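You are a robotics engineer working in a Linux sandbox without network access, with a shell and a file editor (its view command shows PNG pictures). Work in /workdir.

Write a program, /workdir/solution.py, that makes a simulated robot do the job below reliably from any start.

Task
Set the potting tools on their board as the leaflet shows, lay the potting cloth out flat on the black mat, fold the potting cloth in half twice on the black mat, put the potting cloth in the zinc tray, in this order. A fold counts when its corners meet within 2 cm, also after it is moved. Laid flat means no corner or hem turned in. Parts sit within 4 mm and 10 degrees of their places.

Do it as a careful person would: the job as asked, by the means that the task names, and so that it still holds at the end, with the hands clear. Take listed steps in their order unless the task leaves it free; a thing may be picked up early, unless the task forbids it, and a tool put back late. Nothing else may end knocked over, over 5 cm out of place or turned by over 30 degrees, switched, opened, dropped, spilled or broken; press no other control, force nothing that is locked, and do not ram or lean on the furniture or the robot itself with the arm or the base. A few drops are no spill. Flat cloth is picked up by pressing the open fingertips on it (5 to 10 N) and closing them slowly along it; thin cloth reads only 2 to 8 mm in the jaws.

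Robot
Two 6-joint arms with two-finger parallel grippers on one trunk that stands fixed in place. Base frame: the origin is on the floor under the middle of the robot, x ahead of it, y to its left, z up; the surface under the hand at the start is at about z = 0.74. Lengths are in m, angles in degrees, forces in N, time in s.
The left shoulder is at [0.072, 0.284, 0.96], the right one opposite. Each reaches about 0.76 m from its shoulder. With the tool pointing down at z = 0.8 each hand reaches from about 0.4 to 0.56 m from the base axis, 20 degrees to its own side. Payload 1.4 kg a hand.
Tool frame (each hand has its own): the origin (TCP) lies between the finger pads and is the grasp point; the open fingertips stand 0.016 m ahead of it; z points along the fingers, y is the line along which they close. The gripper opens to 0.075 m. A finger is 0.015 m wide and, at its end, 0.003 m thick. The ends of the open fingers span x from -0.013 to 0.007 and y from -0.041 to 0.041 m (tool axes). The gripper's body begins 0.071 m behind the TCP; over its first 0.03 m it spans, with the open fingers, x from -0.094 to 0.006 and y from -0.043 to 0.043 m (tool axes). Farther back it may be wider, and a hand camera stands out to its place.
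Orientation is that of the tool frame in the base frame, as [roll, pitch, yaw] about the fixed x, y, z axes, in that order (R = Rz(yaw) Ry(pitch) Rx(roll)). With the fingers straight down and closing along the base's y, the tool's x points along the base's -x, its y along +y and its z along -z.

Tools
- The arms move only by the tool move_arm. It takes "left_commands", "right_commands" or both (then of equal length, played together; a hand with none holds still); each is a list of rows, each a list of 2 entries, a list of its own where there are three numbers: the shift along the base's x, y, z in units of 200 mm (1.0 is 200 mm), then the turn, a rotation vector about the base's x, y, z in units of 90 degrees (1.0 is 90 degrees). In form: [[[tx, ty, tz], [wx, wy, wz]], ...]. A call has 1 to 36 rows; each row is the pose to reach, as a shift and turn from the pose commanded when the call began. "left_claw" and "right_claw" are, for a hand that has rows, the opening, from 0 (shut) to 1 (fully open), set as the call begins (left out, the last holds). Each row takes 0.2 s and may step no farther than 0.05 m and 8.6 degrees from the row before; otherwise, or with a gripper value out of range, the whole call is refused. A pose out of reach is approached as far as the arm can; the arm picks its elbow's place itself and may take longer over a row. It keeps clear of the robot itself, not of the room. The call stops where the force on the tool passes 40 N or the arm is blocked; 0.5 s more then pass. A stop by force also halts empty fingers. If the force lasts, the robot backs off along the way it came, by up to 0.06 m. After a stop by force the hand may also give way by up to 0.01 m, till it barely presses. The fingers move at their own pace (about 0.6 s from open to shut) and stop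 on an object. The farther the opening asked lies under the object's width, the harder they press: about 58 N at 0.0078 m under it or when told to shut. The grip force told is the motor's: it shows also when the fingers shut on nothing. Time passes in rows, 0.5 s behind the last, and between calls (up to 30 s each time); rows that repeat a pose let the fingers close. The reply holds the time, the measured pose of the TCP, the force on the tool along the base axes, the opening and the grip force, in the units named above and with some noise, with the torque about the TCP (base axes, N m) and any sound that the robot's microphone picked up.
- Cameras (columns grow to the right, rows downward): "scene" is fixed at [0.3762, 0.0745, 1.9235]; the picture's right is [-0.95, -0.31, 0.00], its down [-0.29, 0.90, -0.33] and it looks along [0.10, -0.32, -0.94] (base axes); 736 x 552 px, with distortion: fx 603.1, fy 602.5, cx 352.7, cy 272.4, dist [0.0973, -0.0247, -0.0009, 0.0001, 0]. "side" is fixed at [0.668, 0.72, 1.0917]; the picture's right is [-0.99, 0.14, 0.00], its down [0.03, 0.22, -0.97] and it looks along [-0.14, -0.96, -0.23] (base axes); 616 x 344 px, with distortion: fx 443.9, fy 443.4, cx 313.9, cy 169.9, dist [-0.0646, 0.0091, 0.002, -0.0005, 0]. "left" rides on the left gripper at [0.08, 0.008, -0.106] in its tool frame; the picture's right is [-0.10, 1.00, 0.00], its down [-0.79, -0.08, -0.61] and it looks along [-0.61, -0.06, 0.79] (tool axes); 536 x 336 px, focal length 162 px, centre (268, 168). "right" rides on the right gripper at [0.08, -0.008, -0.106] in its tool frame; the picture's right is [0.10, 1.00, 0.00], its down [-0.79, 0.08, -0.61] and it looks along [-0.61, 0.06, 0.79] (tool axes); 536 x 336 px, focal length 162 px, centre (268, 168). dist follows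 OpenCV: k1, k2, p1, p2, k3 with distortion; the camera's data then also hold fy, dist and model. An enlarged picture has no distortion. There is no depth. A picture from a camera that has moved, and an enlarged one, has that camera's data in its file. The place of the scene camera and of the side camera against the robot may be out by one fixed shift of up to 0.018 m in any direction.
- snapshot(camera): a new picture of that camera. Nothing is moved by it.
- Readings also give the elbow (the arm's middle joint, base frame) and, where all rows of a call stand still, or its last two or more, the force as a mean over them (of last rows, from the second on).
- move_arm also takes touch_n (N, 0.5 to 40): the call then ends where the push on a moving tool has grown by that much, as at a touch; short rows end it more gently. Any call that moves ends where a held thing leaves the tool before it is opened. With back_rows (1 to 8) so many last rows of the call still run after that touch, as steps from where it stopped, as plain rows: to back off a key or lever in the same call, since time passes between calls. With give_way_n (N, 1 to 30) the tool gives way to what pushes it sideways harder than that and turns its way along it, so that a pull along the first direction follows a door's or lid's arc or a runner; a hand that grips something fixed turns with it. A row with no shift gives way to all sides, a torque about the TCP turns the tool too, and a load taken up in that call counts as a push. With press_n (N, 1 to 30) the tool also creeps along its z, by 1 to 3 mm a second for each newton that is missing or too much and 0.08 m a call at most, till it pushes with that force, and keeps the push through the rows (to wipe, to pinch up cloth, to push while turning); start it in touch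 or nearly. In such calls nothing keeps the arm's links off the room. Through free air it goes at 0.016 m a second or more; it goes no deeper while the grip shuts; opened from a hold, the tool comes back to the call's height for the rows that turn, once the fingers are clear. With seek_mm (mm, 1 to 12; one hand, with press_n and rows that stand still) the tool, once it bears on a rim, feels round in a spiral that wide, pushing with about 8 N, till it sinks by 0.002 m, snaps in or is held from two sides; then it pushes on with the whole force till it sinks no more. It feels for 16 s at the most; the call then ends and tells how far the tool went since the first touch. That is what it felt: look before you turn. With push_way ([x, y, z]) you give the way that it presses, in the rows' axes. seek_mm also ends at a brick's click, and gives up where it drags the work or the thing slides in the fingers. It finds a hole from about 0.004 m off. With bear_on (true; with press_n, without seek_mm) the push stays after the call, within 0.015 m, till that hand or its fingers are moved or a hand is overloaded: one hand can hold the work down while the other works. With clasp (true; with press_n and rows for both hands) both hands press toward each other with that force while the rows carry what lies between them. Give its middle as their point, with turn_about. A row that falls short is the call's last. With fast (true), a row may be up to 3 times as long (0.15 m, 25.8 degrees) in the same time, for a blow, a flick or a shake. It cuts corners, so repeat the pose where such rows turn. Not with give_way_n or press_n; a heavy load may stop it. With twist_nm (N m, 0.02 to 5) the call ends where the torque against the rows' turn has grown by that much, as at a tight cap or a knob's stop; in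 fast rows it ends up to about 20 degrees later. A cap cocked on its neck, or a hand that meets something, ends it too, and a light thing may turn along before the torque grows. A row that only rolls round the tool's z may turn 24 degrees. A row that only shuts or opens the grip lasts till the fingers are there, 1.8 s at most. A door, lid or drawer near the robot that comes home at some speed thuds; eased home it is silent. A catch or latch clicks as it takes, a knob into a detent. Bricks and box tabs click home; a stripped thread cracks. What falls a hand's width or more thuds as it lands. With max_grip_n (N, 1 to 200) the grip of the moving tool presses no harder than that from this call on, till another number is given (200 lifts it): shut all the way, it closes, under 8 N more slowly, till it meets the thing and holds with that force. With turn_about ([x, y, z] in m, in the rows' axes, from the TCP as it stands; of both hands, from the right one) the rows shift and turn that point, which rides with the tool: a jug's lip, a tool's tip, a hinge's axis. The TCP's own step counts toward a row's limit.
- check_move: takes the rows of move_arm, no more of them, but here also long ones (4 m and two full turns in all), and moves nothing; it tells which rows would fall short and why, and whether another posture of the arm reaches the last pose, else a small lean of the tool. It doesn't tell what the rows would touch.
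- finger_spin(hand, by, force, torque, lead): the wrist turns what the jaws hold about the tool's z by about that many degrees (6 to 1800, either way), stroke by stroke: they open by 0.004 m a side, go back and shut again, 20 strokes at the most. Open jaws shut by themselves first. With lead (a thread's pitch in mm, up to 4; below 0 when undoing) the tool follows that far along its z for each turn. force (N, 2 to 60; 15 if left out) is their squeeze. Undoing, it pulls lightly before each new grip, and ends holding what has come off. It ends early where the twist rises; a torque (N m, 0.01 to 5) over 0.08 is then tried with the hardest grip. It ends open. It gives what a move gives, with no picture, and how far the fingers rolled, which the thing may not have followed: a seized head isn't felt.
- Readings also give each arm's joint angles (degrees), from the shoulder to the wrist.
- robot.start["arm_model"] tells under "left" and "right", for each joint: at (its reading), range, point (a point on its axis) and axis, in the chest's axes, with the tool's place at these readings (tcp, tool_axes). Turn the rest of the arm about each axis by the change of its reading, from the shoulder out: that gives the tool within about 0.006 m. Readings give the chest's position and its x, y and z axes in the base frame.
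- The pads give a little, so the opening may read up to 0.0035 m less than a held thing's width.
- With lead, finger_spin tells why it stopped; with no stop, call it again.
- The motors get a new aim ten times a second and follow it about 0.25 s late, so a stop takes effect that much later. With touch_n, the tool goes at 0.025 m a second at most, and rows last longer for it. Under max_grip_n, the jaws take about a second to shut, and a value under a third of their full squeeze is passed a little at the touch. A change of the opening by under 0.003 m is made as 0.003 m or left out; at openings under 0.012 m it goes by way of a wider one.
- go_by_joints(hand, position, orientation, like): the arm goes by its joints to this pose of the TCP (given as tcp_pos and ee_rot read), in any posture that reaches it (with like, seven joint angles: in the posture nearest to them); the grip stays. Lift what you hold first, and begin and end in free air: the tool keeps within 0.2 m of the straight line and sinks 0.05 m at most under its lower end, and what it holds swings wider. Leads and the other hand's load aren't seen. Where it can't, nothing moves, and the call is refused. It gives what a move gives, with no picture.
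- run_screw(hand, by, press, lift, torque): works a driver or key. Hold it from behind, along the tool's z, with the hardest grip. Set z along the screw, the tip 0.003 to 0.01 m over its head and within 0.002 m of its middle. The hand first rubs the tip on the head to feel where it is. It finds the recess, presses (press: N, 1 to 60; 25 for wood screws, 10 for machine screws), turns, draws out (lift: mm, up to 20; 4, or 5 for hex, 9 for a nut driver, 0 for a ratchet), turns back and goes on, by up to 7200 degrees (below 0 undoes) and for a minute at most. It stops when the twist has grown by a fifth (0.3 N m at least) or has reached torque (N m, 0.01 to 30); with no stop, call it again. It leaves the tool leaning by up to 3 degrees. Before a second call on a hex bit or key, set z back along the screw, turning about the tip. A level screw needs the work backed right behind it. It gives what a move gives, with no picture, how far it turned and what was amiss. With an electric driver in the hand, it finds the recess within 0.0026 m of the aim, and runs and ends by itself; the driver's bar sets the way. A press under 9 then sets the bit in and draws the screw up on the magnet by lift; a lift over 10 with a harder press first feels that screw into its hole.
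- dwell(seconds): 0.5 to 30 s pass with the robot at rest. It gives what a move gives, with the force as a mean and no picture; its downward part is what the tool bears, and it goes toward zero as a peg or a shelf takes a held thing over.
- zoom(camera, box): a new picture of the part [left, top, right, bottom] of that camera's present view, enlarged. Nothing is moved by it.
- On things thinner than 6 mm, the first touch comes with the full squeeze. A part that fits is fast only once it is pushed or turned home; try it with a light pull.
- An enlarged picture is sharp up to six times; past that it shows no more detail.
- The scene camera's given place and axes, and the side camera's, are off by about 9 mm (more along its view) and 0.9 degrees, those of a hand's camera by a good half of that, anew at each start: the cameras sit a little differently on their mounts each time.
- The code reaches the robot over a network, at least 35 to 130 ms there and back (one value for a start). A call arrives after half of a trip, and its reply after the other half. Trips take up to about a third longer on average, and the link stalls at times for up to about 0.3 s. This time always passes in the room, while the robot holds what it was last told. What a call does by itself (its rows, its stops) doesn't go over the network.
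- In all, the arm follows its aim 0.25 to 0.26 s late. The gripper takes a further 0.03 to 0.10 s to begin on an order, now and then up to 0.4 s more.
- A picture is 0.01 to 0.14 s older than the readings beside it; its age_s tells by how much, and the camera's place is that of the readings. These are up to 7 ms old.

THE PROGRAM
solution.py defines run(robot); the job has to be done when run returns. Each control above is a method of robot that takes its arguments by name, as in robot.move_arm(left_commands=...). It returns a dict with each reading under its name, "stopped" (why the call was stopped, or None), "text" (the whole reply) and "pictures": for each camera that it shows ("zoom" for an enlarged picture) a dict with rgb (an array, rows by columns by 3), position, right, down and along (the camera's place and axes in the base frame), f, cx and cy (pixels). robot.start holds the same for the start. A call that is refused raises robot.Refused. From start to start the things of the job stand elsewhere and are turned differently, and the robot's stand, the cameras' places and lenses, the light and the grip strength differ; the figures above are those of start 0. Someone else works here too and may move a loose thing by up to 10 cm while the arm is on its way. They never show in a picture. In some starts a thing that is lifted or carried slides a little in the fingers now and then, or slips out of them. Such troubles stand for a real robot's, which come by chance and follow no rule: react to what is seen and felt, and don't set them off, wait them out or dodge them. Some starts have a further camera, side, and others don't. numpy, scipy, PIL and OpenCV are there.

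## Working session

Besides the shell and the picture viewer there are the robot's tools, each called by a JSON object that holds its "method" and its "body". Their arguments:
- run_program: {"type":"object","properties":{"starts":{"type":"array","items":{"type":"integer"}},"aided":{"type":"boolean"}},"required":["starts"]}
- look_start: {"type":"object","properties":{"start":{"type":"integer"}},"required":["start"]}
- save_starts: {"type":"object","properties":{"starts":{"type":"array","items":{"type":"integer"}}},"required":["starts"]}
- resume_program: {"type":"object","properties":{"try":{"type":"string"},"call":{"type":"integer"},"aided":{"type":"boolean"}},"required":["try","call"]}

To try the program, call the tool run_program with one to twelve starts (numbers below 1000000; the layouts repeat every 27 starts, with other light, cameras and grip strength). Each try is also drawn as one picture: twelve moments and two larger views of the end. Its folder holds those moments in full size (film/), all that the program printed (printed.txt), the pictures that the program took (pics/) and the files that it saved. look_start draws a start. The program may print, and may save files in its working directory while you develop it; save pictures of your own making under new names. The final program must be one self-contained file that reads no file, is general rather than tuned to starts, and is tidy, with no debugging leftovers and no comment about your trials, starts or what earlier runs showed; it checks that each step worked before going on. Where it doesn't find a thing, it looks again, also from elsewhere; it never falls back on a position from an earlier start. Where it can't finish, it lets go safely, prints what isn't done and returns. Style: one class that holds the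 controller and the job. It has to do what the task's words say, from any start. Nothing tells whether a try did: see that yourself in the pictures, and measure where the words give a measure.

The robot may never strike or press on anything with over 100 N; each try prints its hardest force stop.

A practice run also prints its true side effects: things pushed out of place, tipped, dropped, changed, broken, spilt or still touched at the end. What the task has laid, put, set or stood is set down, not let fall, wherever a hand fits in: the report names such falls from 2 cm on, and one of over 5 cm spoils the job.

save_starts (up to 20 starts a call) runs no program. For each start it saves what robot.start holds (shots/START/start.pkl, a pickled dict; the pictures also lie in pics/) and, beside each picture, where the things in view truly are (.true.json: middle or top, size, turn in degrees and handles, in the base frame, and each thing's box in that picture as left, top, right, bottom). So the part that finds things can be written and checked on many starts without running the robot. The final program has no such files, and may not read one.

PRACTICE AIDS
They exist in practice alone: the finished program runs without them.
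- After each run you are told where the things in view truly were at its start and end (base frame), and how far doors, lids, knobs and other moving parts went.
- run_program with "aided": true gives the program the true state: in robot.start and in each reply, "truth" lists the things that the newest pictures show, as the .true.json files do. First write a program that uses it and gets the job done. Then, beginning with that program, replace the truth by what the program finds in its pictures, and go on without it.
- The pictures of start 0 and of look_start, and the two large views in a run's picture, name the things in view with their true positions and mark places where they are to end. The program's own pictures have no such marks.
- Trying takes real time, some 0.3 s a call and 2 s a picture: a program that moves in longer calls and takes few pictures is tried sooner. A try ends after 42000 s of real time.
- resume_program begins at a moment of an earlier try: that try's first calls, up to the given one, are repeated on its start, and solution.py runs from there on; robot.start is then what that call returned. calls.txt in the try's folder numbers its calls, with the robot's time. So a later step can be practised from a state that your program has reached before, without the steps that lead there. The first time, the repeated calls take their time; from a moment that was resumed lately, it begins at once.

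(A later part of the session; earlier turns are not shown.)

View /workdir/tmp/m.png

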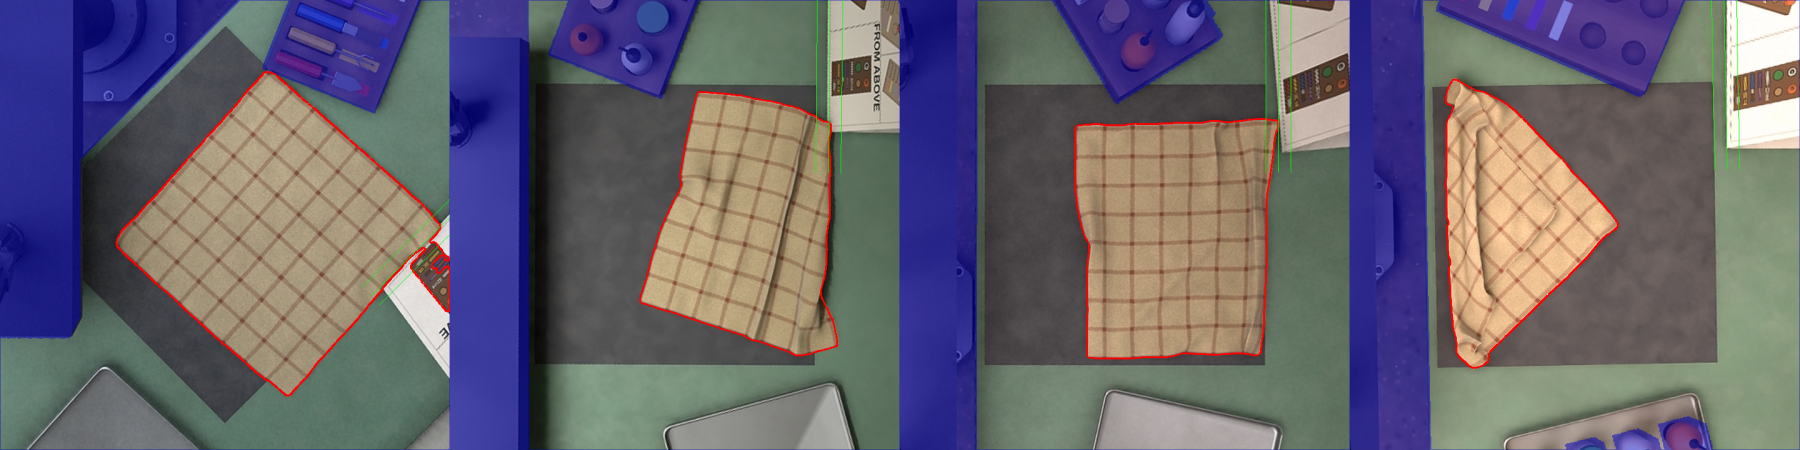

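```bash
cd /workdir && cat > e23a.py <<'E'
from ed import *
P='src/p_cloth.py';V='src/e_cloth_vision.py';Q='src/q_fold.py'
sub(P,"""        unknown |= apply(inverse(self.table_frame()), grid)[..., 0] < -MAT_HALF[0] - 0.012
""","""        x, y, _ = np.moveaxis(apply(inverse(self.table_frame()), grid), 2, 0)
        unknown |= (x < -MAT_HALF[0] - 0.012) | ((x > LEAFLET_FOOT[0]) & (y > LEAFLET_FOOT[1]))
""")
sub(V,"TOW_HEIGHT, PINCH_FORCE = 0.035, 7\n","TOW_HEIGHT, PINCH_FORCE, WIDE_GAP, LEAFLET_FOOT = 0.035, 7, 0.06, (0.252, 0.11)\n")
sub(V,"FLAT_FLAW, STROKE_LAG, HEAP_SHARE = 0.007, 0.004, 0.22","FLAT_FLAW, HEAP_SHARE = 0.007, 0.22")
between(P,"    def touch_down(","    def press(",'''    def touch_down(self, poses, gap, force, within=0.01):
        """Sets the open fingertips on the cloth, this near their places along the closing line, and presses; tells whether they got there."""
        aims = dict(poses)
        for _ in range(3):
            if self.follow({h: [shifted(T, z * UP) for z in (0.027, 0.02, 0.014)] for h, T in aims.items()}, 0.025):
                return False
            if max(self.settle(h, shifted(T, 0.014 * UP), 0.0015, 2) for h, T in aims.items()) > 0.015:
                return False
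            self.follow({h: [shifted(T, 0.001 * UP)] for h, T in aims.items()}, 0.006, free=False, still=1)
            misses = {h: (self.tip(h) - apply(poses[h], FINGERTIP)) * [1, 1, 0] for h in aims}
            aims = {h: shifted(T, -0.7 * misses[h]) for h, T in aims.items() if abs(misses[h] @ T[:3, 1]) > within}
            if not aims:
                break
            log('   again', {h: np.round(misses[h] * 1e3, 1) for h in aims})  # DEV
        self.press(poses, gap, force)
        return True

''')
sub(P,"""        self.touch_down(poses, gap, PINCH_FORCE, within)
""","""        if not self.touch_down(poses, gap, PINCH_FORCE, within):
            return False
""")
between(P,"    def stroke(","    def holds_cloth(",'''    def stroke(self, hand, T, by, gap, swing=0.0):
        """Presses the fingertips on the cloth and draws it along the mat, turning it as well; they go on by what they still lack."""
        if self.travel(hand, shifted(T, 0.05 * UP), gap, still=0) or not self.touch_down({hand: T}, gap, 3):
            return
        axes, start, by = self.where(hand)[:3, :3], self.tip(hand), lift_to(by, 0.0)
        self.aim[hand], done, wanted = self.motor_angles(hand), np.zeros(4), np.r_[by - min(0.006, norm(by)) * unit(by), swing]
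        for _ in range(3):
            count = math.ceil(max(norm((wanted - done)[:3]) / 0.01 + 0.4, abs(wanted[3] - done[3]) / 0.07))
            steps = np.linspace(done, wanted, count + 1)[1:]
            path = tip_poses(np.array([turn(angle * UP) @ axes for angle in steps[:, 3]]), start + steps[:, :3])
            stopped, rest = self.play({hand: list(self.angles_for(hand, path)[0])}, **self.push([hand], 3)), start + by - self.tip(hand)
            self.trail.append({hand: self.tip(hand)})  # DEV
            if stopped or rest @ unit(by) < 0.007:
                break
            done, wanted = wanted, wanted + np.r_[0.9 * rest[:2], 0, 0]
        self.follow({hand: [shifted(self.where(hand), 0.05 * UP)]}, 0.02, still=0)
        log('   stroke', hand, np.round(by * 1e3), round(np.degrees(swing)), np.round((np.array([t[hand] for t in self.trail[1:]]) - apply(T, FINGERTIP)) * 1e3).astype(int).tolist())  # DEV

''')
sub('src/g_arms.py','''its height less strictly."""''','''its height less strictly; gives how far off it stays."""''')
sub('src/g_arms.py',"""self.play({hand: [self.angles_for(hand, goal)[0]]}):
                break
""","""self.play({hand: [self.angles_for(hand, goal)[0]]}):
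                break
        return norm(pose_change(self.where(hand), goal)[0])
""")
# sideways lays, approach of the second hand
sub(P,"common + 0.1 * (1 - side * m[0]) * abs(side), {}","common + abs(side) * (1 - side * m[0]) * (0.5 - 0.4 * side * m[0]), {}")
sub(P,"""            rating = score[i, k] - 0.3 * crowding(self.arms_apart({h: poses[h][None] for h in HANDS}, PINCH_GAP))[0]
""","""            approaches = {h: np.array([shifted(poses[h], max(SIDE[h] * z, 0) * UP) for z in (-0.14, -0.07, 0, 0.07, 0.14)]) for h in HANDS}
            rating = score[i, k] - crowding(self.arms_apart(approaches, PINCH_GAP)) @ [0.005, 0.01, 0.3, 0.01, 0.005]
""")
sub(P,"""            if seen is None:
                self.travel(hand, shifted(grip.pose, 0.1 * UP), PINCH_GAP)
                seen""","""            if seen is None and not self.travel(hand, shifted(grip.pose, 0.1 * UP), PINCH_GAP):
                seen""")
sub(P,"""            self.travel(hand, shifted(T, 0.07 * UP), gap, still=0)
            dev_pinch""","""            if self.travel(hand, shifted(T, 0.07 * UP), gap, still=0):
                break
            dev_pinch""")
# flips
sub(P,'''    def lay_from_both_hands(self, view, held):
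        """Lifts the cloth, draws it taut and lays it down, if it can with the side that lay up still up."""''','''    def lay_from_both_hands(self, view, held, overturn):
        """Lifts the cloth, draws it taut and lays it down; if it can with the side that lay up still up, or else turned over as asked."""''')
sub(P,"body = (view.middle - middle) @ across(unit(span))\n","body = (view.middle - middle) @ across(unit(span)) * (-1 if overturn else 1)\n")
sub(P,"def spread_once(self, view, grips):","def spread_once(self, view, grips, overturn):")
sub(P,"self.lay_from_both_hands(view, held) if","self.lay_from_both_hands(view, held, overturn) if")
sub(P,"self.draw_cloth(point, by, gap=0.06)","self.draw_cloth(point, by, gap=WIDE_GAP)")
sub(Q,"np.zeros(2), s, 0.06)","np.zeros(2), s, WIDE_GAP)")
sub(Q,"swing, 0.06, TRAY_Z","swing, WIDE_GAP, TRAY_Z")
sub(V,"""    found = NS(corners=corners, middle=corners.mean(0), missing=tree.query(corners)[0], notches=notches,
""","""    missing, nearest = tree.query(corners)
    missing = np.maximum(missing - 0.022 * (plan_sample(view, view.unknown, view.outline[None, nearest])[0] > 0), 0)
    found = NS(corners=corners, middle=corners.mean(0), missing=missing, notches=notches,
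""")
sub(V,"""0.25 * (0.995 - view.share))
""","""0.25 * (0.995 - view.share))
    pleated = found.short.reshape(2, 2).max(0).min() < 0.036 and found.flaw < 0.17 and max(*missing, *notches) < 0.045
    found.outspread = view.share > 0.58 and (pleated or (view.share > 0.8 and found.flaw < 0.09))
""")
E
python e23a.py && cat ed.py && grep -n "^def unit" -A3 src/a_geom.py
```

```text
def sub(f,a,b,n=1):
    s=open('/workdir/'+f).read();assert s.count(a)>=1 and (n==0 or s.count(a)==n),(f,s.count(a),a[:60]);open('/workdir/'+f,'w').write(s.replace(a,b))
def between(f,a,b,new):
    s=open('/workdir/'+f).read();i=s.index(a);k=len(s) if b is None else s.index(b,i);open('/workdir/'+f,'w').write(s[:i]+new+s[k:])
21:def unit(v):
22-    v = np.asarray(v, float)
23-    return v / (np.linalg.norm(v) + 1e-12)
24-
```

```bash
cd /workdir && cat > e23b.py <<'E'
from ed import *
P='src/p_cloth.py';V='src/e_cloth_vision.py';Q='src/q_fold.py'
sub(P,"""            rating = score[i, k] - crowding(self.arms_apart(approaches, PINCH_GAP)) @ [0.005, 0.01, 0.3, 0.01, 0.005]
""","""            cramped = crowding(self.arms_apart(approaches, PINCH_GAP))
            barred = {"right": cramped[:2].max(), "left": cramped[3:].max()}
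            rating = score[i, k] - 0.3 * cramped[2] - 0.02 * min(barred.values()) - 0.005 * max(barred.values())
""")
sub(P,"grips={h: grip(h, pair[h], poses[h]) for h in HANDS})","grips={h: grip(h, pair[h], poses[h])\n                                               for h in sorted(HANDS, key=lambda h: -spots.hem[pair[h]] - 0.1 * barred[h])})")
sub(P,"""The two spots of the outline that are most worth holding, each with its hand; or else one spot.""","""The two spots of the outline that are most worth holding, by their hands in the order to take them; or else one spot.""")
sub(P,"for hand in sorted(grips, key=lambda h: -grips[h].hem):","for hand in grips:")
between(P,"    def draw_corner(",None,'''    def draw_corner(self, state, goal, worn):
        """Strokes the corner outward that most needs it, and has been least worn by strokes; gives the wear after that."""
        out = np.array([unit(c - goal.mean(0)) for c in goal])
        hidden = np.maximum(state.missing, np.maximum(state.notches, np.roll(state.notches, 1)))
        short = np.maximum(state.short, 0)
        need = (np.roll(hidden, 2) + 0.5 * hidden + 0.4 * np.maximum(state.slack, 0) + 0.3 * (short + np.roll(short, 1))
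                + 0.5 * ((goal - state.corners) * out).sum(1))
        for k in np.argsort(-(need + 0.01) * 0.45 ** worn[state.ranks]):
            by = goal[k] - state.corners[k] + out[k] * min(0.008 + 1.5 * hidden[k - 2], 0.05)
            outward = float(np.clip(by @ out[k], 0.016, 0.08))
            by = outward * out[k] + np.clip(by @ across(out[k]), -outward, outward) * across(out[k])
            point = state.corners[k] - out[k] * (0.036 + state.missing[k])
            if (state.missing[k] < 0.008 or k == state.missing.argmin()) and self.draw_cloth(point, by):
                return 0.7 * worn + (np.arange(4) == state.ranks[k])
        return worn

    def iron_corner(self, state, k):
        """Sweeps a fingertip outward under a corner that is turned in on top, and presses that flat; tells whether a hand could."""
        out = unit(state.corners[k] - state.middle)
        point, back = state.corners[k] - out * (0.007 + WIDE_GAP / 2), pose(p=lift_to(-out * max(0.065, 2 * state.missing[k] + 0.005), 0.0))
        options = {h: self.pinch_options(h, point, heading(out), WIDE_GAP, 0.5, [back]) for h in HANDS}
        hand = min(HANDS, key=lambda h: options[h][1].min())
        T = options[hand][0][options[hand][1].argmin()]
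        T = shifted(T, (lift_to(out, 0.0) - T[:3, 1] * np.sign(T[:2, 1] @ out)) * WIDE_GAP / 2)
        log('   iron', hand, k, '%.1f' % options[hand][1].min())  # DEV
        if options[hand][1].min() >= 50 or self.travel(hand, shifted(back @ T, 0.05 * UP), WIDE_GAP):
            return False
        for goal, step in ((shifted(back @ T, 0.006 * UP), 0.02), (shifted(T, 0.005 * UP), 0.012)):
            self.follow({hand: [shifted(goal, 0.0015 * UP)]}, step)
            self.settle(hand, goal, 0.002, 2)
        self.follow({hand: [shifted(T, 0.001 * UP)]}, 0.006, free=False)
        self.press({hand: T}, WIDE_GAP, PINCH_FORCE)
        self.let_go([hand], WIDE_GAP)
        return True

    def smooth(self, view, trailing):
        """Strokes the cloth outward until it lies square on the mat, or gets no better; gives the last view of it, or None."""
        worn, ironed, least, pulls = np.zeros(4), np.zeros(4), [], 0
        for count in range(20):
            state = view and squareness(view, heading(self.mat[:, 0]))
            if not state or not state.outspread:
                break
            goal, rolled = self.best_square(state.corners), rolled_side(view, state, trailing)
            astray = np.linalg.norm(goal - state.corners, axis=1).max()
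            dev_smooth(self, view, state, astray)  # DEV
            least.append(min(least[-1:] + [max(state.flaw, 0.3 * astray)]))
            if state.flaw < FLAT_FLAW + 0.0002 * count and astray < 0.018 + 0.003 * count:
                break
            if rolled and pulls < 4 and self.unroll(state, *rolled):
                pulls, trailing = pulls + 1, unit(state.corners[rolled[0]] - state.corners[rolled[0] - 1])
            elif state.short.max() > 0.05 or (len(least) > 6 and least[-1] > least[-7] - 0.002):
                break
            else:
                turned_in = state.missing * (np.roll(worn[state.ranks], 2) + ironed[state.ranks] > 0.4) * (state.short.max() < 0.025)
                k = turned_in.argmax()
                if turned_in[k] > 2 * FLAT_FLAW and ironed[state.ranks[k]] > 1:
                    break
                if turned_in[k] > FLAT_FLAW and ironed[state.ranks[k]] < 2 and self.iron_corner(state, k):
                    ironed[state.ranks[k]] += 1
                else:
                    worn = self.draw_corner(state, goal, worn)
            view = self.cloth_in_sight()
        return view

    def lay_flat(self):
        """Lays the cloth out until it lies flat on the mat; gives the view of it, or None.

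        A corner that stays turned in can only be ironed out from above, so the cloth is then turned over."""
        rng, trailing, self.heap = np.random.default_rng(int(self.reading["clock"])), np.zeros(2), []
        stalled, widest, turns, overturn = 0, 0.0, 0, False
        for _ in self.spreads:
            view, smoothed = self.cloth_in_sight(), not overturn
            view = self.smooth(view, trailing) if smoothed else view
            if view is None:
                continue
            state = squareness(view)
            overhang = distance_to(solid(self.mat, (*MAT_HALF, 0.1)), lift_to(state.corners, MAT_Z)).max()
            if state.outspread and state.flaw < FLAT_FLAW * min(1.4 + 0.3 * turns, 2.3) and overhang < 0.04:
                return view
            overturn = smoothed and view.share > 0.93 and state.missing.max() > max(1.4 * FLAT_FLAW, state.short.max())
            stalled, widest = (0, view.share) if view.share > min(widest + 0.04, 0.9) or stalled == 5 else (stalled + 1, widest)
            grips = self.choose_grips(view, trailing, rng, 0.03 + 0.07 * stalled, stalled < 5 or view.share > 0.68)
            dev_round(self, view, grips); overturn and log('   OVERTURN')  # DEV
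            trailing, turns = self.spread_once(view, grips, overturn) if grips else trailing, turns + overturn
        return None
''')
sub(V,'''def squareness(view):
    """The corners of an outspread cloth, how much is missing at each, and how much each side and diagonal is short."""''','''def squareness(view, yaw=0.0):
    """The corners of an outspread cloth and their ranks round from a heading, how much is missing at each, and how much sides and diagonals are short."""''')
sub(V,"""    found.flaw = max(""","""    found.ranks = np.argsort(np.argsort([wrap(heading(c - found.middle) - yaw) for c in corners]))
    found.flaw = max(""")
# tow
between(Q,"    def plan_tow(","    def tow(",'''    def plan_tow(self, point, along, by):
        """How one hand takes the folded cloth by its crease at a point and tows it, low, over the rim into the tray.

        Where the tray is far off, the hand turns on the way and keeps to the tray's near side."""
        best = NS(cost=math.inf)
        for swing, hand in itertools.product((0.0, 0.3, -0.3, 0.6, -0.6), HANDS):
            end = point + by - 0.05 * abs(swing) * unit(point + by - SHOULDER[hand][:2])
            route = [*lift_to([point + 0.04 * unit(by), end - 0.03 * unit(by)], MAT_Z + TOW_HEIGHT), lift_to(end, TRAY_Z + 0.009)]
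            poses, costs = self.pinch_options(hand, point, along, RIDGE_GAP, 0.0, height=MAT_Z + 0.007)
            costs += 6 * abs(swing)
            for half in np.split(np.arange(len(poses)), 2):
                k = half[costs[half].argmin()]
                if costs[k] < min(best.cost, 50):
                    axes = [turn(s * swing * UP) @ poses[k, :3, :3] for s in (0, 1, 1)]
                    plans, cost = self.plan_routes({hand: poses[k]}, {hand: route}, {hand: axes}, creased=True)
                    if cost < 50 and costs[k] + 0.2 * cost < best.cost:
                        best = NS(cost=costs[k] + 0.2 * cost, hand=hand, pose=poses[k], plans=plans)
        return best

''')
sub(Q,"""        if plan.cost >= 50:
            return False
        hand = plan.hand
""","""        if plan.cost >= 50:
            self.draw_cloth(apex + 0.07 * unit(packet.middle - apex), 0.09 * unit(unit(by) * (norm(by) > 0.4) + 0.5 * unit(-apex)), gap=RIDGE_GAP)
            return False
        hand = plan.hand
""")
sub(Q,"enumerate((0.03, 0.03, 0.045, 0.06, 0.03))","enumerate((0.03, 0.03, 0.03, 0.045, 0.06, 0.03, 0.045))")
E
python e23b.py && cat dev.py | head -20 && (python t107.py 2 4 6 8 > tmp/a.txt 2>&1 & python t107.py 20 25 17 > tmp/b.txt 2>&1; wait); cat tmp/a.txt tmp/b.txt
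```

```text
import json,glob,sys,os,pickle
from PIL import Image
_src=''.join(open(f).read() for f in sorted(glob.glob('/workdir/src/[a-y]_*.py')));open('/workdir/tmp/_all.py','w').write(_src);exec(compile(_src,'/workdir/tmp/_all.py','exec'))
from tr import *
from tools_m import montage
np.set_printoptions(precision=4,suppress=True,linewidth=160)
def load(png):
    d=json.load(open(png[:-4]+'.json')); d['rgb']=np.array(Image.open(png).convert('RGB')); return camera_of(d)
def save(name,im): Image.fromarray(np.asarray(im).astype(np.uint8)).save(name)
def ortho(cam,T,x0,x1,y0,y1,res):
    xs=np.arange(x0,x1,res)+res/2; ys=np.arange(y1,y0,-res)-res/2
    X,Y=np.meshgrid(xs,ys); return sample(cam.rgb,project(cam,apply(T,np.stack([X,Y,0*X],-1))))

def last(n=1):
    d=sorted(glob.glob('/workdir/runs/*'));k=sorted(set(os.path.basename(x)[:3] for x in d))[-n]
    return [x for x in d if os.path.basename(x).startswith(k)]
def cam_from(d,gain=None):
    c=NS(**d);develop(c,colour_gain(c.rgb) if gain is None else gain)
    return cover(c,d['covered']) if 'covered' in d else c
def dots(im,px,col=(0,255,255),r=0):
2 tray [ 0.49 -0.31] dist 0.47 end 0.48 ['inf', '0.5r', '0.3r', '0.2r']
4 tray [ 0.55 -0.33] dist 0.43 end 0.51 ['inf', '1.1r', '0.5r', '0.5r']
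6 tray [ 0.61 -0.02] dist 0.40 end 0.65 ['5.1l', '1.4l', '5.0l', '1.3l']
8 tray [ 0.63 -0.12] dist 0.44 end 0.65 ['inf', '1.2r', '0.9r', '0.9r']
20 tray [ 0.56 -0.46] dist 0.45 end 0.61 ['2.5r', '0.4r', '2.6r', '0.4r']
25 tray [ 0.57 -0.19] dist 0.48 end 0.56 ['inf', '1.3r', '0.9r', '0.6r']
17 tray [ 0.55 -0.49] dist 0.45 end 0.59 ['0.8r', '0.5r', '0.8r', '0.4r']
```

```bash
cd /workdir && cat > e23c.py <<'E'
from ed import *
P='src/p_cloth.py';V='src/e_cloth_vision.py';Q='src/q_fold.py'
between(Q,"    def first_folds(","    def second_folds(",'''    def hover_for(self, grip):
        for hand, T in grip.poses.items():
            if norm(self.where(hand) - shifted(T, 0.06 * UP)) > 0.1:
                self.travel(hand, shifted(T, 0.06 * UP), FOLD_GAP, still=2)

    def corner_rise(self, corners, k):
        """How high a corner stands: seen at a slant from the nearer hand, it juts out over the hem that runs across the view."""
        hand = min(HANDS, key=lambda h: norm(self.tip(h)[:2] - corners[k]))
        sight = lift_to(corners[k], MAT_Z) - (self.where(hand) @ MOUNT[hand])[:3, 3]
        hem, out = sorted((unit(corners[k] - corners[k - i]) for i in (1, 3)), key=lambda u: u @ sight[:2])
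        near = self.look_at_cloth(hand, corners[k] - 0.04 * hem - 0.015 * out, 0.08)
        if near is None:
            return 0.0
        along, beyond = np.array([-hem, out]) @ (near.outline[plan_sample(near, near.unknown, near.outline[None])[0] == 0] - corners[k]).T
        tip, rest = along < 0.035, (along > 0.045) & (beyond > -0.03)
        dev_near(self, near, None, corners[k])  # DEV
        if min(tip.sum(), rest.sum()) < 10:
            return 0.0
        return (beyond[tip].max() - np.median(beyond[rest])) / max(out @ sight[:2] / -sight[2] - 0.4, 0.4)

    def first_folds(self, view):
        """Ways to make the first fold, best first. A corner that stands up is best put in the lower layer, where it is held down."""
        corners = hem_corners(view)
        grips = self.crease_grips(view, corners, range(4), [HEM_INSET] * 4)
        if not grips:
            return []
        self.hover_for(min(grips, key=lambda grip: grip.cost))
        rises = np.array([self.corner_rise(corners, k) for k in range(4)])
        dev_rises(self, corners, rises)  # DEV
        return self.plan_folds(grips, FIRST_FOLD, lambda way: 150 * np.clip(rises - 0.007, 0, 0.02) @ ((corners - view.middle) @ way < 0)
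                               - 0.2 * way @ self.to_tray())

''')
sub(Q,"""            for hand, T in poses.items():
                if norm(self.where(hand) - shifted(T, 0.06 * UP)) > 0.1:
                    self.travel(hand, shifted(T, 0.06 * UP), FOLD_GAP, still=2)
            if self.passable""","""            self.hover_for(place.grip)
            if self.passable""")
E
python e23c.py; cat >> exp/plib.py <<'E'
def dev_rises(j,c,r):
    C=true_corners(j) if tcloth(j) else None
    log('   rises',np.round(r*1e3),C is not None and [round(C[np.linalg.norm(C[:,:2]+offset(j)-p,axis=1).argmin(),2]*1e3-742) for p in c],np.round(c[:,0],2))
E
cat > exp/u1.py <<'E'
def run(robot):
    j=restore_from(robot,'/workdir/runs/050_start17/ck_60.pkl');j.robot._cap[0]=j.reading['clock']+520;guarded(body,j);times(j)
def body(j):
    closed=j.fold_once()
    if closed is None: return
    creases=j.fold_again(closed)
    if creases is not None: log('STOWED',j.stow_cloth(creases))
E
./mk.sh clib ilib plib u1; python names.py solution.py | tail -5; grep -n "def true_corners" -A3 exp/*.py | head
```

```text
unknown self: set() unused methods: {'perform', '__init__'}
exp/clib.py:11:def true_corners(j): return np.array(j.robot.truth['potting cloth']['own_corners'])
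exp/clib.py-12-def top(j,label=''):
exp/clib.py-13-    if not hasattr(j,'backdrop'): j.backdrop=None
exp/clib.py-14-    v=j.look_at_cloth();t=j.robot.truth['potting cloth'];C=true_corners(j)
```

{"method": "resume_program", "body": {"try": "050_start17", "call": 333, "aided": true}}

```text
start 17: the program ran to its end; ended at 622 s after 0 calls; force stops 0; side effects: none; picture: runs/082_start17/film.png
truly, at the start (base frame, m): tool board middle [0.461, 0.298, 0.751], turned -112.0 degrees; red mini spade middle [0.61, -0.527, 0.753], turned 103.0 degrees; yellow mini rake middle [0.453, -0.564, 0.754], turned 103.0 degrees; blue mini brush middle [0.663, -0.517, 0.753], turned 103.0 degrees; purple mini dibber middle [0.505, -0.552, 0.753], turned 103.0 degrees; white mini fork middle [0.558, -0.538, 0.753], turned 103.0 degrees; squeeze bottle middle [0.565, -0.403, 0.807], turned 13.0 degrees; air blower middle [0.637, -0.387, 0.8], turned 13.0 degrees; sealed powder tub middle [0.493, -0.42, 0.767], turned 13.0 degrees; twine spool middle [0.421, -0.436, 0.769], turned 13.0 degrees; potting cloth middle [0.507, -0.035, 0.765], its own corners [[0.425, 0.06, 0.743], [0.491, -0.026, 0.743], [0.563, -0.165, 0.743], [0.447, 0.042, 0.751]], 19% lying open; black mat top [0.486, -0.05, 0.742], turned -90.0 degrees; kit tray top [0.548, -0.494, 0.744], turned 13.0 degrees; zinc tray middle [0.548, -0.494, 0.748], turned 13.0 degrees
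truly, at the end (base frame, m): tool board middle [0.469, 0.31, 0.751], turned -114.0 degrees; red mini spade middle [0.61, -0.527, 0.753], turned 103.0 degrees; yellow mini rake middle [0.453, -0.564, 0.754], turned 103.0 degrees; blue mini brush middle [0.663, -0.517, 0.753], turned 103.0 degrees; purple mini dibber middle [0.505, -0.552, 0.753], turned 103.0 degrees; white mini fork middle [0.558, -0.538, 0.753], turned 103.0 degrees; squeeze bottle middle [0.565, -0.403, 0.807], turned 13.0 degrees; air blower middle [0.637, -0.387, 0.8], turned 13.0 degrees; sealed powder tub middle [0.493, -0.42, 0.767], turned 13.0 degrees; twine spool middle [0.421, -0.436, 0.769], turned 13.0 degrees; potting cloth middle [0.477, -0.064, 0.744], its own corners [[0.667, -0.231, 0.743], [0.638, 0.103, 0.769], [0.285, 0.117, 0.743], [0.298, -0.254, 0.743]], 99% lying open; black mat top [0.486, -0.05, 0.742], turned -90.0 degrees; kit tray top [0.548, -0.494, 0.744], turned 13.0 degrees
```

```bash
cd /workdir && cat runs/082_start17/dev.txt | cut -c1-200
```

```text
CRASH Traceback (most recent call last):
  File "solution.py", line 3378, in guarded
    try: return f(*a)
                ~^^^^
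  File "solution.py", line 3442, in body
    closed=j.fold_once()
  File "solution.py", line 3049, in fold_once
    view = self.lay_flat()
  File "solution.py", line 2823, in lay_flat
    for _ in self.spreads:
             ^^^^^^^^^^^^
AttributeError: 'PottingJob' object has no attribute 'spreads'

real {} cpu 0
```

```bash
cd /workdir && sed -i 's/j.heap=\[\];return j$/j.heap=[];j.spreads=iter(range(45));return j/' exp/plib.py && sed -i "s/    if creases is not None: log('STOWED',j.stow_cloth(creases))/    if creases is not None: dev_stage(j,'fold2',creases)/" exp/u1.py && ./mk.sh clib ilib plib u1
```

```text
(no output)
```

{"method": "resume_program", "body": {"try": "050_start17", "call": 333, "aided": true}}

```text
start 17: the program ran to its end; ended at 934 s after 176 calls; force stops 0; side effects: none; picture: runs/083_start17/film.png
truly, at the start (base frame, m): tool board middle [0.461, 0.298, 0.751], turned -112.0 degrees; red mini spade middle [0.61, -0.527, 0.753], turned 103.0 degrees; yellow mini rake middle [0.453, -0.564, 0.754], turned 103.0 degrees; blue mini brush middle [0.663, -0.517, 0.753], turned 103.0 degrees; purple mini dibber middle [0.505, -0.552, 0.753], turned 103.0 degrees; white mini fork middle [0.558, -0.538, 0.753], turned 103.0 degrees; squeeze bottle middle [0.565, -0.403, 0.807], turned 13.0 degrees; air blower middle [0.637, -0.387, 0.8], turned 13.0 degrees; sealed powder tub middle [0.493, -0.42, 0.767], turned 13.0 degrees; twine spool middle [0.421, -0.436, 0.769], turned 13.0 degrees; potting cloth middle [0.507, -0.035, 0.765], its own corners [[0.425, 0.06, 0.743], [0.491, -0.026, 0.743], [0.563, -0.165, 0.743], [0.447, 0.042, 0.751]], 19% lying open; black mat top [0.486, -0.05, 0.742], turned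 -90.0 degrees; kit tray top [0.548, -0.494, 0.744], turned 13.0 degrees; zinc tray middle [0.548, -0.494, 0.748], turned 13.0 degrees
truly, at the end (base frame, m): tool board middle [0.469, 0.31, 0.751], turned -114.0 degrees; red mini spade middle [0.61, -0.527, 0.753], turned 103.0 degrees; yellow mini rake middle [0.453, -0.564, 0.754], turned 103.0 degrees; blue mini brush middle [0.663, -0.517, 0.753], turned 103.0 degrees; purple mini dibber middle [0.505, -0.552, 0.753], turned 103.0 degrees; white mini fork middle [0.558, -0.538, 0.753], turned 103.0 degrees; squeeze bottle middle [0.565, -0.403, 0.807], turned 13.0 degrees; air blower middle [0.637, -0.387, 0.8], turned 13.0 degrees; sealed powder tub middle [0.493, -0.42, 0.767], turned 13.0 degrees; twine spool middle [0.421, -0.436, 0.769], turned 13.0 degrees; potting cloth middle [0.406, -0.034, 0.746], its own corners [[0.487, 0.064, 0.744], [0.494, 0.06, 0.745], [0.488, 0.056, 0.747], [0.485, 0.056, 0.743]], 27% lying open; black mat top [0.486, -0.05, 0.742], turned -90.0 degrees; kit tray top [0.548, -0.494, 0.744], turned 13.0 degrees
```

```bash
cd /workdir; grep -av "board share" runs/083_start17/dev.txt | sed 's/, /,/g' | cut -c1-200
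```

```text
SMOOTH 000_smooth share 0.993 flaw 21 astray 12 [3,13,21,3] [13,1,1,3] [3,3,0,2] [1,4] open 0.99 tshort [6,40,22,5] z [1,27,1,1] t 622
   stroke right [-19. -34.   0.] 0 [[-2,0,2],[-7,-19,3],[-16,-32,3]]
SMOOTH 001_smooth share 0.991 flaw 22 astray 38 [3,5,22,2] [2,10,1,2] [-9,17,0,2] [3,4] open 0.99 tshort [5,50,22,3] z [1,26,1,1] t 640
   iron left 2 0.3
SMOOTH 002_smooth share 0.993 flaw 22 astray 40 [3,5,4,2] [3,10,0,2] [-9,22,-1,2] [5,4] open 0.99 tshort [5,38,11,3] z [1,24,1,1] t 667
   stroke left [27. 28.  0.] 0 [[-1,0,-2],[21,17,-3],[26,29,-3]]
SMOOTH 003_smooth share 1.009 flaw 4 astray 7 [3,4,4,2] [0,4,0,3] [-2,4,-3,3] [2,-1] open 1.00 tshort [2,11,9,6] z [1,24,1,1] t 691
CHECKPOINT flat call 44 clock 692.3
real {'snapshot': 3,'zoom': 2,'go_by_joints': 6,'move_arm': 42,'move_armP': 19,'dwell': 1} cpu 3
   rises [-0.  5. 20.  2.] [1,1,24,1] [0.29 0.67 0.65 0.27]
   fold: grip 93 mid [ 0.459 -0.056] way 3 [0.  0.1 8. ] tilt [7,7,8] [7,7,8] open None {}
   shift left [2.4 1.6] 0.99 known 0.77
   shift right [-1.4 -1.1] 0.99 known 0.75
   pinch left lean 0 0.0025 [[-1,1,0],[-3,0,-3],[-4,1,-3]]
   pinch right lean 0 0.0025 [[0,0,2],[-1,1,0],[-4,0,0]]
   hems moved [-24. -23.  21.  20.] [0.0025,0.0025]
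   laid {'03': [-6,4,0],'12': [-5,0,1]}
FOLD 010_fold1 share 0.517 {'03': [-6,4,0],'12': [-5,0,1]} top 0.759 t 743 n 78
CHECKPOINT fold1 call 81 clock 744.6
real {'snapshot': 5,'zoom': 5,'go_by_joints': 10,'move_arm': 84,'move_armP': 35,'dwell': 1,'check_move': 1} cpu 5
STRIP 011_strip share 0.521 flaw 2 [379,193,383,192] [2,1,2,1] 3 facing 5 here 75.0/73.2 best 2.0/1.6 swing -90 by [0.009 0.057] {'03': [-6,4,0],'12': [-5,0,1]}
   stroke left [130.  -9.   0.] -27 [[-1,0,2],[116,-7,-2],[125,-8,-2]]
STRIP 012_strip share 0.523 flaw 2 [381,192,385,192] [2,1,2,1] 0 facing -15 here 74.9/73.0 best 1.9/1.6 swing -70 by [-0.042  0.037] {'03': [-4,7,0],'12': [-3,2,1]}
   stroke right [-117.   57.    0.] -27 [[-1,0,3],[-99,54,5],[-116,61,5]]
STRIP 013_strip share 0.520 flaw 2 [383,191,385,190] [1,1,2,1] 0 facing -41 here 71.2/70.1 best 1.8/1.6 swing -40 by [0.02  0.041] {'03': [-1,7,0],'12': [-1,3,1]}
   stroke right [  80. -102.    0.] -27 [[0,-1,3],[84,-88,7],[76,-111,3]]
STRIP 014_strip share 0.513 flaw 3 [373,190,385,191] [3,2,2,1] 1 facing -66 here 33.3/32.7 best 1.7/1.6 swing -20 by [-0.041  0.071] {'03': [3,7,0],'12': [2,1,1]}
   stroke right [-21.  87.   0.] -19 [[0,0,4],[-20,72,6],[-23,88,6]]
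STRIP 015_strip share 0.518 flaw 2 [382,191,382,190] [1,1,2,2] 1 facing -83 here 1.5/1.4 best 1.6/1.6 swing 0 by [-0.014  0.041] {'03': [5,5,0],'12': [2,1,1]}
CHECKPOINT strip call 138 clock 867.2
real {'snapshot': 8,'zoom': 8,'go_by_joints': 18,'move_arm': 145,'move_armP': 91,'dwell': 4,'check_move': 1} cpu 31
   fold: grip 96 mid [ 0.375 -0.028] way -173 [1.  0.4 5.8] tilt [46,46,22] [46,46,29] open ['left'] {'03': [5,5,0],'12': [2,1,1]}
   shift left [0.1 0.1] 0.97 known 0.84
   shift right [-2.6  0.4] 0.99 known 0.61
   pinch right lean 28 0.0034 [[0,2,5],[-2,1,2],[-2,3,3]]
   ridge left 0.004
   ridge left 0.0056
   hems moved [ 14.  14. -21. -18.] [0.0056,0.0034]
   laid LAYERS s [1,-6,0,4] out [-8,-5,0,-8] z [5,3,2,1] MAX 10 ADJ 9
FOLD 018_fold2 share 0.258 LAYERS s [0,-7,0,3] out [-8,-5,0,-8] z [5,3,2,1] MAX 10 ADJ 8 top 0.762 t 932 n 173
CHECKPOINT fold2 call 176 clock 934.1
real {'snapshot': 11,'zoom': 10,'go_by_joints': 20,'move_arm': 257,'move_armP': 108,'dwell': 4,'check_move': 1} cpu 34
real {'snapshot': 11,'zoom': 10,'go_by_joints': 20,'move_arm': 257,'move_armP': 108,'dwell': 4,'check_move': 1} cpu 34
```

```bash
cd /workdir && sed -n 1,250p src/k_items.py
```

```text
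    # ------------------------------------------------------------ finding the potting tools

    def floor_under(self, points):
        inside = [distance_to(solid(T, (*half, 1.0)), points) < 0 for T, half in ((self.board, BOARD_HALF), (self.tray, TRAY_HALF))]
        return np.select(inside, [BOARD_Z, TRAY_Z], MAT_Z - 0.001)

    def hidden_by_items(self, cam, board):
        mask = cam.covered.astype(np.uint8)
        for item in KIT:
            for part in item.parts if item.name in self.poses else ():
                paint_hull(mask, cam, apply(board @ item.seat if item.name in self.seated else self.poses[item.name], part.points))
        return cv2.dilate(mask, np.ones((5, 5), np.uint8))

    def fit_board(self, cam, board, spread=(1e-5, 1e-5, 0.03, 0.01, 0.01, 1e-5), reaches=(6, 3, 2), about=np.eye(4)):
        """Fits the board's pose to a picture; the spread is of its turn and shift about a place on it."""
        hidden = self.hidden_by_items(cam, board)

        def moved(v):
            return nudged(board @ about, v) @ inverse(about)

        fit = fit_outlines(lambda v: [(cam, moved(v), lambda: board_edges(cam, moved(v)), hidden)], spread, reaches, tolerance=1.3)
        fit.pose = moved(fit.v)
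        return fit

    def track_furniture(self, cam, ours=False):
        """Follows the board and the tray in a scene picture; where someone else has put them is their place from then on."""
        before, fit = {"board": self.board, "tray": self.tray}, self.fit_board(cam, self.board)
        if ours or fit.share < 0.75:
            board = find_board(cam, [colour for colour in TAGS if any(name.startswith(colour) for name in self.seated)])[0]
            fit = fit if board is None else max(fit, self.fit_board(cam, board), key=lambda f: f.good * f.share)
        log('   board share %.2f' % fit.share, np.round((fit.pose - self.board)[:2, 3] * 1e3, 1))  # DEV
        self.board = fit.pose
        self.poses.update({item.name: self.board @ item.seat for item in KIT if item.name in self.seated})
        self.tray = find_tray(cam, self.tray)[0]
        if norm(self.tray - before["tray"]) > 0.003: log('   tray moved', np.round((self.tray - before["tray"])[:2, 3] * 1e3, 1))  # DEV
        for name, T in before.items():
            shift = (getattr(self, name) - T)[:3, 3]
            self.homes[name] = shifted(self.homes.get(name, T), shift * (norm(shift) > 0.035 and not ours))

    def map_ground(self, cam):
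        """Maps how far each place round the mat lies from anything but bare mat or table, and boxes the heaped cloth."""
        grid = box_grid(self.mat[:2, 3], (0.6, 0.6), 0.01, MAT_Z)
        pixels = project(cam, grid).reshape(121, 121, 2)
        on_mat = (distance_to(solid(self.mat, (*MAT_HALF + 0.01, 1.0)), grid) < 0).reshape(121, 121)
        bare = np.maximum(sample(likeness(cam, "mat"), pixels) * on_mat, sample(likeness(cam, "table"), pixels)) > 0.4
        bare = ndimage.binary_closing(bare) & ((self.floor_under(grid) < MAT_Z) & (apply(inverse(self.table_frame()), grid)[:, 0] < 0.27)).reshape(121, 121)
        self.ground = NS(origin=grid[0, :2], room=ndimage.distance_transform_edt(bare) * 0.01)
        view, self.heap = self.look_at_cloth(), []
        if view is not None:
            middle, size, angle = cv2.minAreaRect(view.outline.astype(np.float32))
            self.heap = [solid(flat_pose(*middle, MAT_Z, math.radians(angle)), (*np.maximum(np.array(size) / 2 - inset, 0), height), 0.04)
                         for inset, height in ((0.04, 0.04), (0.07, 0.075))]

    def search_area(self, middle, camera):
        """An enlarged picture round a place, without the look-alikes on leaflet and tags, and the places in it."""
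        places = box_grid(middle, (0.2, 0.2), 0.004)
        places[:, 2] = self.floor_under(places)
        cam = self.zoom_on(camera, box_corners([*middle, TABLE_Z + 0.06], [0.21, 0.21, 0.06]))
        mask, leaflet = cam.covered.astype(np.uint8), self.furniture()["leaflet"][0]
        paint_hull(mask, cam, apply(leaflet.T, box_corners([0, 0, 0], leaflet.half * [0.3, 0.9, 0.8])))
        for y in TAGS.values():
            paint_hull(mask, cam, apply(self.board, box_corners([TAG_X, y, 0], [*TAG_HALF + 0.002, 0])))
        rim = np.min([distance_to(s, places) for s in self.furniture()["tray"]], 0)
        return cover(cam, mask), places[(np.abs(apply(inverse(self.table_frame()), places)[:, 0] - 0.1) < 0.35) & (rim > 0.013)]

    def locate(self, item, areas, camera="scene"):
        """Seeks an item where it last was, else all over the table; areas holds the pictures taken so far."""
        def area(middle):
            key = tuple(middle[:2].round(3))
            areas[key] = areas.get(key) or self.search_area(middle[:2], camera)
            return areas[key]

        seen = item.name in self.poses and stands(self.poses[item.name])
        known = self.poses.pop(item.name, pose(self.poses.get("squeeze bottle", self.tray)[:3, :3], self.tray[:3, 3]))
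        first = {TRAY_Z: self.tray, BOARD_Z: self.board}.get(float(self.floor_under(known[:3, 3])), known)[:3, 3]
        best = seek_item(area(first)[0], item, box_grid(known[:2, 3], (0.008, 0.008), 0.004, known[2, 3] - item.rest), known) if seen else None
        if best and (best.quality < .6 or norm((best.pose - known)[:3, 3]) > .004): log('   stay', item.name, '%.2f' % best.quality, np.round((best.pose - known)[:3, 3] * 1e3), round(math.degrees(wrap(heading(best.pose[:, 0]) - heading(known[:, 0])))), dev_miss(self, item, best.pose))  # DEV
        if best is None or best.quality < (0.3 if item.name in self.seated else 1.0 if item.name in self.handled else 0.47):
            tiles = apply(self.table_frame(), box_grid((0.1, 0), (0.15, 0.72), 0.33))
            pixels, size = self.pixels_of(camera, tiles)
            tiles = tiles[(np.abs(pixels / size - 0.5) < 0.65).all(1)]
            taken = [s for name, parts in self.item_solids().items() for s in parts if name in areas["found"] | self.seated]
            taken += [solid(P, (0, 0, 1), 0.02) for name, P in self.decoys if name == item.name]
            for middle in [first, *sorted(tiles, key=lambda p: norm(p - known[:3, 3]))]:
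                cam, places = area(middle)
                places = places[np.min([distance_to(s, places) for s in taken] + [np.ones(len(places))], 0) > 0.006]
                best = better(best, seek_item(cam, item, places, known))
                if item.upright and item.name in self.handled:
                    best = better(best, seek_item(cam, item, places, known, toppled=True))
                log('   seek', item.name, best and '%.2f %s' % (best.quality, stands(best.pose)), dev_miss(self, item, best and best.pose)); dev_area(self, cam, item, places, best)  # DEV
                if best and best.quality > 0.56:
                    break
            if best is None or best.quality < 0.42:
                self.decoys = [d for d in self.decoys if d[0] != item.name]
                return
        self.poses[item.name] = best.pose
        areas["found"].add(item.name)

    def look_around(self, item):
        """Seeks an item that the scene camera does not show with the cameras of the hands."""
        for hand in self.lookouts():
            self.locate(item, {"found": set(self.poses)}, hand)
            if item.name in self.poses:
                break
        self.park()

    def review(self, items=KIT):
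        """Looks over the whole table: board, tray, free ground, and which items are in their seats."""
        self.park()
        cam = self.picture("scene")
        self.track_furniture(cam)
        areas = {"found": set()}
        for item in sorted(items, key=lambda item: {"grey": 0, "pale": 2}.get(item.parts[0].colour, 1)):
            self.locate(item, areas)
            shift, twist = pose_change(self.board @ item.seat, self.poses.get(item.name, self.tray))
            if norm(shift) < (0.007 if item.name in self.seated else 0.003) and norm(twist) < 0.14 and item.name not in self.rolls:
                self.seated.add(item.name)
                self.poses[item.name] = self.board @ item.seat
            else:
                self.seated.discard(item.name)
        self.map_ground(cam)

    def look_at_item(self, hand, item, P):
        """An item's pose as a hand's camera sees it near where it is expected, or None; and the picture."""
        for reach in (0.005, 0.014):
            cam = self.zoom_on(hand, apply(P, item.bulk)[:, None] + box_corners([0, 0, 0], 3 * reach + 0.003))
            fit = spot_item(cam, item, P, [0.004, 0.004, 0.002 if item.upright and stands(P) else 9 * reach, reach, reach, 0.002])
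            log('   look', hand, '%.2f %.2f' % (fit.quality, fit.share), np.round((fit.pose - P)[:3, 3] * 1e3, 1), dev_miss(self, item, fit.pose)); dev_pic(self, 'look', cam, item, fit.pose)  # DEV
            if fit.quality > (0.45 if item.parts[0].colour == "pale" else 0.34):
                return nudged(P, fit.v * [0, 0, 1, 1, 1, 1]), cam
        return None, cam

    def check_roll(self, hand, item, P, cam):
        """Notes by how many eighths the tool in a picture lies rolled over; in doubt the hand looks from both sides as well."""
        if item.upright or not item.blade.parts or item.name not in self.handled:
            return self.rolls.pop(item.name, None)
        scores, here = roll_scores(cam, item, P), self.where(hand)
        if self.rolls.pop(item.name, None) is not None or scores[1:7].max() > 0.97 * scores[0]:
            views = np.array([P @ rolled(angle) @ inverse(P) @ here for angle in (0.55, -0.55)])
            for T in views[self.pose_quality(hand, views, item.opening)[1] > 0.01]:
                self.follow({hand: [T]}, 0.03, still=3)
                seen, cam = self.look_at_item(hand, item, P)
                scores += 0.0 if seen is None else roll_scores(cam, item, seen)
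                self.follow({hand: [here]}, 0.03, still=0)
            if scores.max() > 1.18 * scores[0]:
                self.rolls[item.name] = item.eighths[scores.argmax()]
            log('   roll', self.rolls.get(item.name), np.round(scores * 100), dev_miss(self, item, P))  # DEV
        return None

    def look_in_hand(self, hand, item, grasp):
        """The tool's pose in the frame of the item that it holds, which may have slid in the fingers."""
        T = self.where(hand)
        P, closing = T @ inverse(grasp), unit(T[:3, 1] * [1, 1, 0])
        cam = develop(self.zoom_on(hand, apply(P, item.bulk)[:, None] + box_corners([0, 0, 0], 0.014)), self.gains[hand])
        axes = np.array([np.cross(closing, UP), closing, UP]).T
        fit = spot_item(cam, squashed(item, grasp[:3, 1], self.gap(hand)), P, [0.005, 0.07, 0.008, 0.003, 0.0007, 0.005], axes)
        log('   in hand %.2f %.2f' % (fit.quality, fit.share), np.round(pose_change(P, fit.pose) @ axes * [[1e3], [57.3]], 1).tolist(), dev_miss(self, item, fit.pose)); dev_pic(self, 'held', cam, item, fit.pose)  # DEV
        self.poses[item.name] = fit.pose if fit.quality > 0.36 else P
        return inverse(self.poses[item.name]) @ T

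    def look_at_seat(self, hand, item):
        """The pose of an item's seat as a hand's camera sees it, or None if the board is not where it was."""
        cam = self.picture(hand)
        fit = self.fit_board(cam, self.board, [0.008, 0.008, 0.015, 0.005, 0.005, 0.003], (10, 6, 3, 2), item.seat)
        log('   seat %.2f %d' % (fit.share, fit.good), np.round(fit.v * np.repeat([57.3, 1e3], 3), 1), 'sd', np.round(np.sqrt(np.diag(fit.covariance))[3:] * 1e3, 1)); dev_pic(self, 'board', cam, item, fit.pose)  # DEV
        return fit.pose @ item.seat if fit.share > 0.45 else None

    def sits_well(self, hand, item):
        """Whether a hand's camera shows an item in its seat."""
        seat = self.look_at_seat(hand, item)
        if seat is None:
            return False
        cam = self.zoom_on(hand, apply(seat, item.bulk)[:, None] + box_corners([0, 0, 0], 0.015))
        fit = spot_item(cam, item, seat, [0.02, 0.02, 0.002 if item.upright else 0.03, 0.004, 0.004, 0.0015])
        miss = pose_change(seat, fit.pose)
        log('   sits %.2f %.2f' % (fit.quality, fit.share), np.round(miss @ seat[:3, :3] * [[1e3], [57.3]], 1).tolist(), dev_seat(self, item)); dev_pic(self, 'sits', cam, item, fit.pose)  # DEV
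        if item.upright and fit.quality > 0.36:
            self.handled.discard(item.name)
        if fit.quality < 0.36 or norm(miss[0, :2]) > 0.005 or miss[0, 2] > 0.004 or norm(miss[1]) > 0.12:
            return False
        self.check_roll(hand, item, fit.pose, cam)
        return item.name not in self.rolls

    # ------------------------------------------------------------ planning a tool's way

    def eased(self, hand, T, most=0.42):
        """Tool poses that lean outward, about the TCP, as little as brings them well within reach."""
        out = T[:, :3, 3] - SHOULDER[hand]
        axes = np.cross(out, UP) / np.linalg.norm(out[:, :2], axis=1, keepdims=True)
        options = np.tile(T, (5, 1, 1, 1))
        for option, lean in zip(options, np.linspace(0, most, 5)):
            option[:, :3, :3] = Rotation.from_rotvec(lean * axes).as_matrix() @ T[:, :3, :3]
        ease = np.minimum(self.angles_for(hand, options)[1], 0.2) - 0.02 * np.arange(5)[:, None]
        return options[ease.argmax(0), np.arange(len(T))]

    def hover_over(self, hand, T):
        """Where a hand waits before it goes down to tool poses."""
        return self.eased(hand, (pose(p=0.05 * UP) @ T @ STAND_OFF).reshape(-1, 4, 4)).reshape(T.shape)

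    def access_cost(self, hand, item, places, grasps):
        """What it costs a hand to come to an item and to leave it, for item poses that stand on one level."""
        T, floor = places @ grasps, self.floor_under(places[0, :3, 3])
        lifted = self.eased(hand, pose(p=0.04 * UP) @ T, item.sway)
        stations = np.concatenate([T, T @ blend(np.eye(4), STAND_OFF, 0.5), T @ STAND_OFF, self.hover_over(hand, T), lifted])
        slack, room = self.pose_quality(hand, stations, item.opening, (item.name, "table", OTHER[hand], "board" * int(floor == BOARD_Z)))
        body = hand_balls(item.opening)
        body = body[body[:, 2] < -0.025]
        slack, room = slack.reshape(5, -1).min(0), room.reshape(5, -1).min(0)
        room = np.minimum(room, (placed(T, body[:, :3])[..., 2] - body[:, 3]).min(1) - floor - 0.004)
        reach = np.linalg.norm(T[:, :2, 3] - SHOULDER[hand][:2], axis=1)
        return ((1.5 if item.upright else 5) * (1 + T[:, 2, 2]) + 4 * np.maximum(reach - 0.5, 0) + 5 * np.maximum(0.25 - slack, 0)
                + 100 * np.maximum(0.02 - room, 0) + 50 * ((slack < 0.03) | (room < 0.001)))

    def best_tilts(self, hand, item, P, grasps, dislike=12):
        """For each grasp, the cost of access to an item's pose, and that pose rolled as suits the hand best."""
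        cost = self.access_cost(hand, item, np.repeat(P @ item.tilts, len(grasps), 0), np.tile(grasps, (len(item.tilts), 1, 1)))
        cost = cost.reshape(-1, len(grasps)) + dislike * item.tilts[:, 2, 1, None] ** 2
        return cost.min(0), P @ item.tilts[cost.argmin(0)]

    def plan_lift(self, hand, item, A, B, grasp):
        """Tool poses that swing an item from over one pose to over another, round or over what stands between; and their cost."""
        out = np.array([A, B])[:, :2, 3] - SHOULDER[hand][:2]
        bearing, radius = np.arctan2(out[:, 1], out[:, 0]), np.linalg.norm(out, axis=1)
        spin = np.diff(bearing + wrap(np.array([heading((P @ grasp)[:, 1]) for P in (A, B)]) - math.pi / 2 - bearing))[0]
        s = np.pad(np.linspace(0, 1, 2 + int(max(norm(out[1] - out[0]) / 0.035, abs(spin) / 0.2))), 3, "edge")
        turns = np.array([pose(turn(spin * x * UP)) @ blend(A, pose(turn(-spin * UP)) @ B, x) for x in s])

        def tools(steps, detours):
            P, at = turns[steps], np.interp(s[steps], (0, 1), bearing)
            xy = SHOULDER[hand][:2] + ((np.interp(s[steps], (0, 1), radius) + detours[:, 0]) * [np.cos(at), np.sin(at)]).T
            P[:, :3, 3] = lift_to(xy, LIFT_Z + item.rest + detours[:, 1])
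            return self.eased(hand, P @ grasp, item.sway), np.linalg.norm(xy[:, None] - SHOULDER[hand][:2] - out, axis=2).min(1)

        for detours in (DETOURS[:1], DETOURS):
            T, from_end = tools(np.repeat(np.arange(len(s)), len(detours)), np.tile(detours, (len(s), 1)))
            slack, room = self.pose_quality(hand, T, item.width, (item.name, OTHER[hand]), balls_at(apply(inverse(grasp), item.bulk), 0.002))
            wanted = np.minimum(0.004 + 0.3 * from_end, 0.018)
            costs = (np.maximum(0.15 - slack, 0) + 60 * np.maximum(wanted - room, 0) + 50 * (room < 0.4 * wanted)).reshape(len(s), -1)
            if costs.sum() < 0.1:
                break
        route, cost = cheapest_route(costs + detours[:, 1], detours)
        chosen = ndimage.gaussian_filter1d(detours[route], 0.6, axis=0)
        chosen[[0, -1]] = 0
        moves = np.r_[True, (np.abs(np.diff(np.column_stack([s, chosen]), axis=0)) > 1e-3).any(1)]
        return list(tools(np.nonzero(moves)[0], chosen[moves])[0]), cost

    def relay_places(self, item):
        """Poses in which an item can be set down on free ground, and their costs."""
        spots = lift_to(self.ground.origin + 0.01 * np.argwhere(self.ground.room[::3, ::3] > 0.035) * 3, MAT_Z + item.rest)
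```

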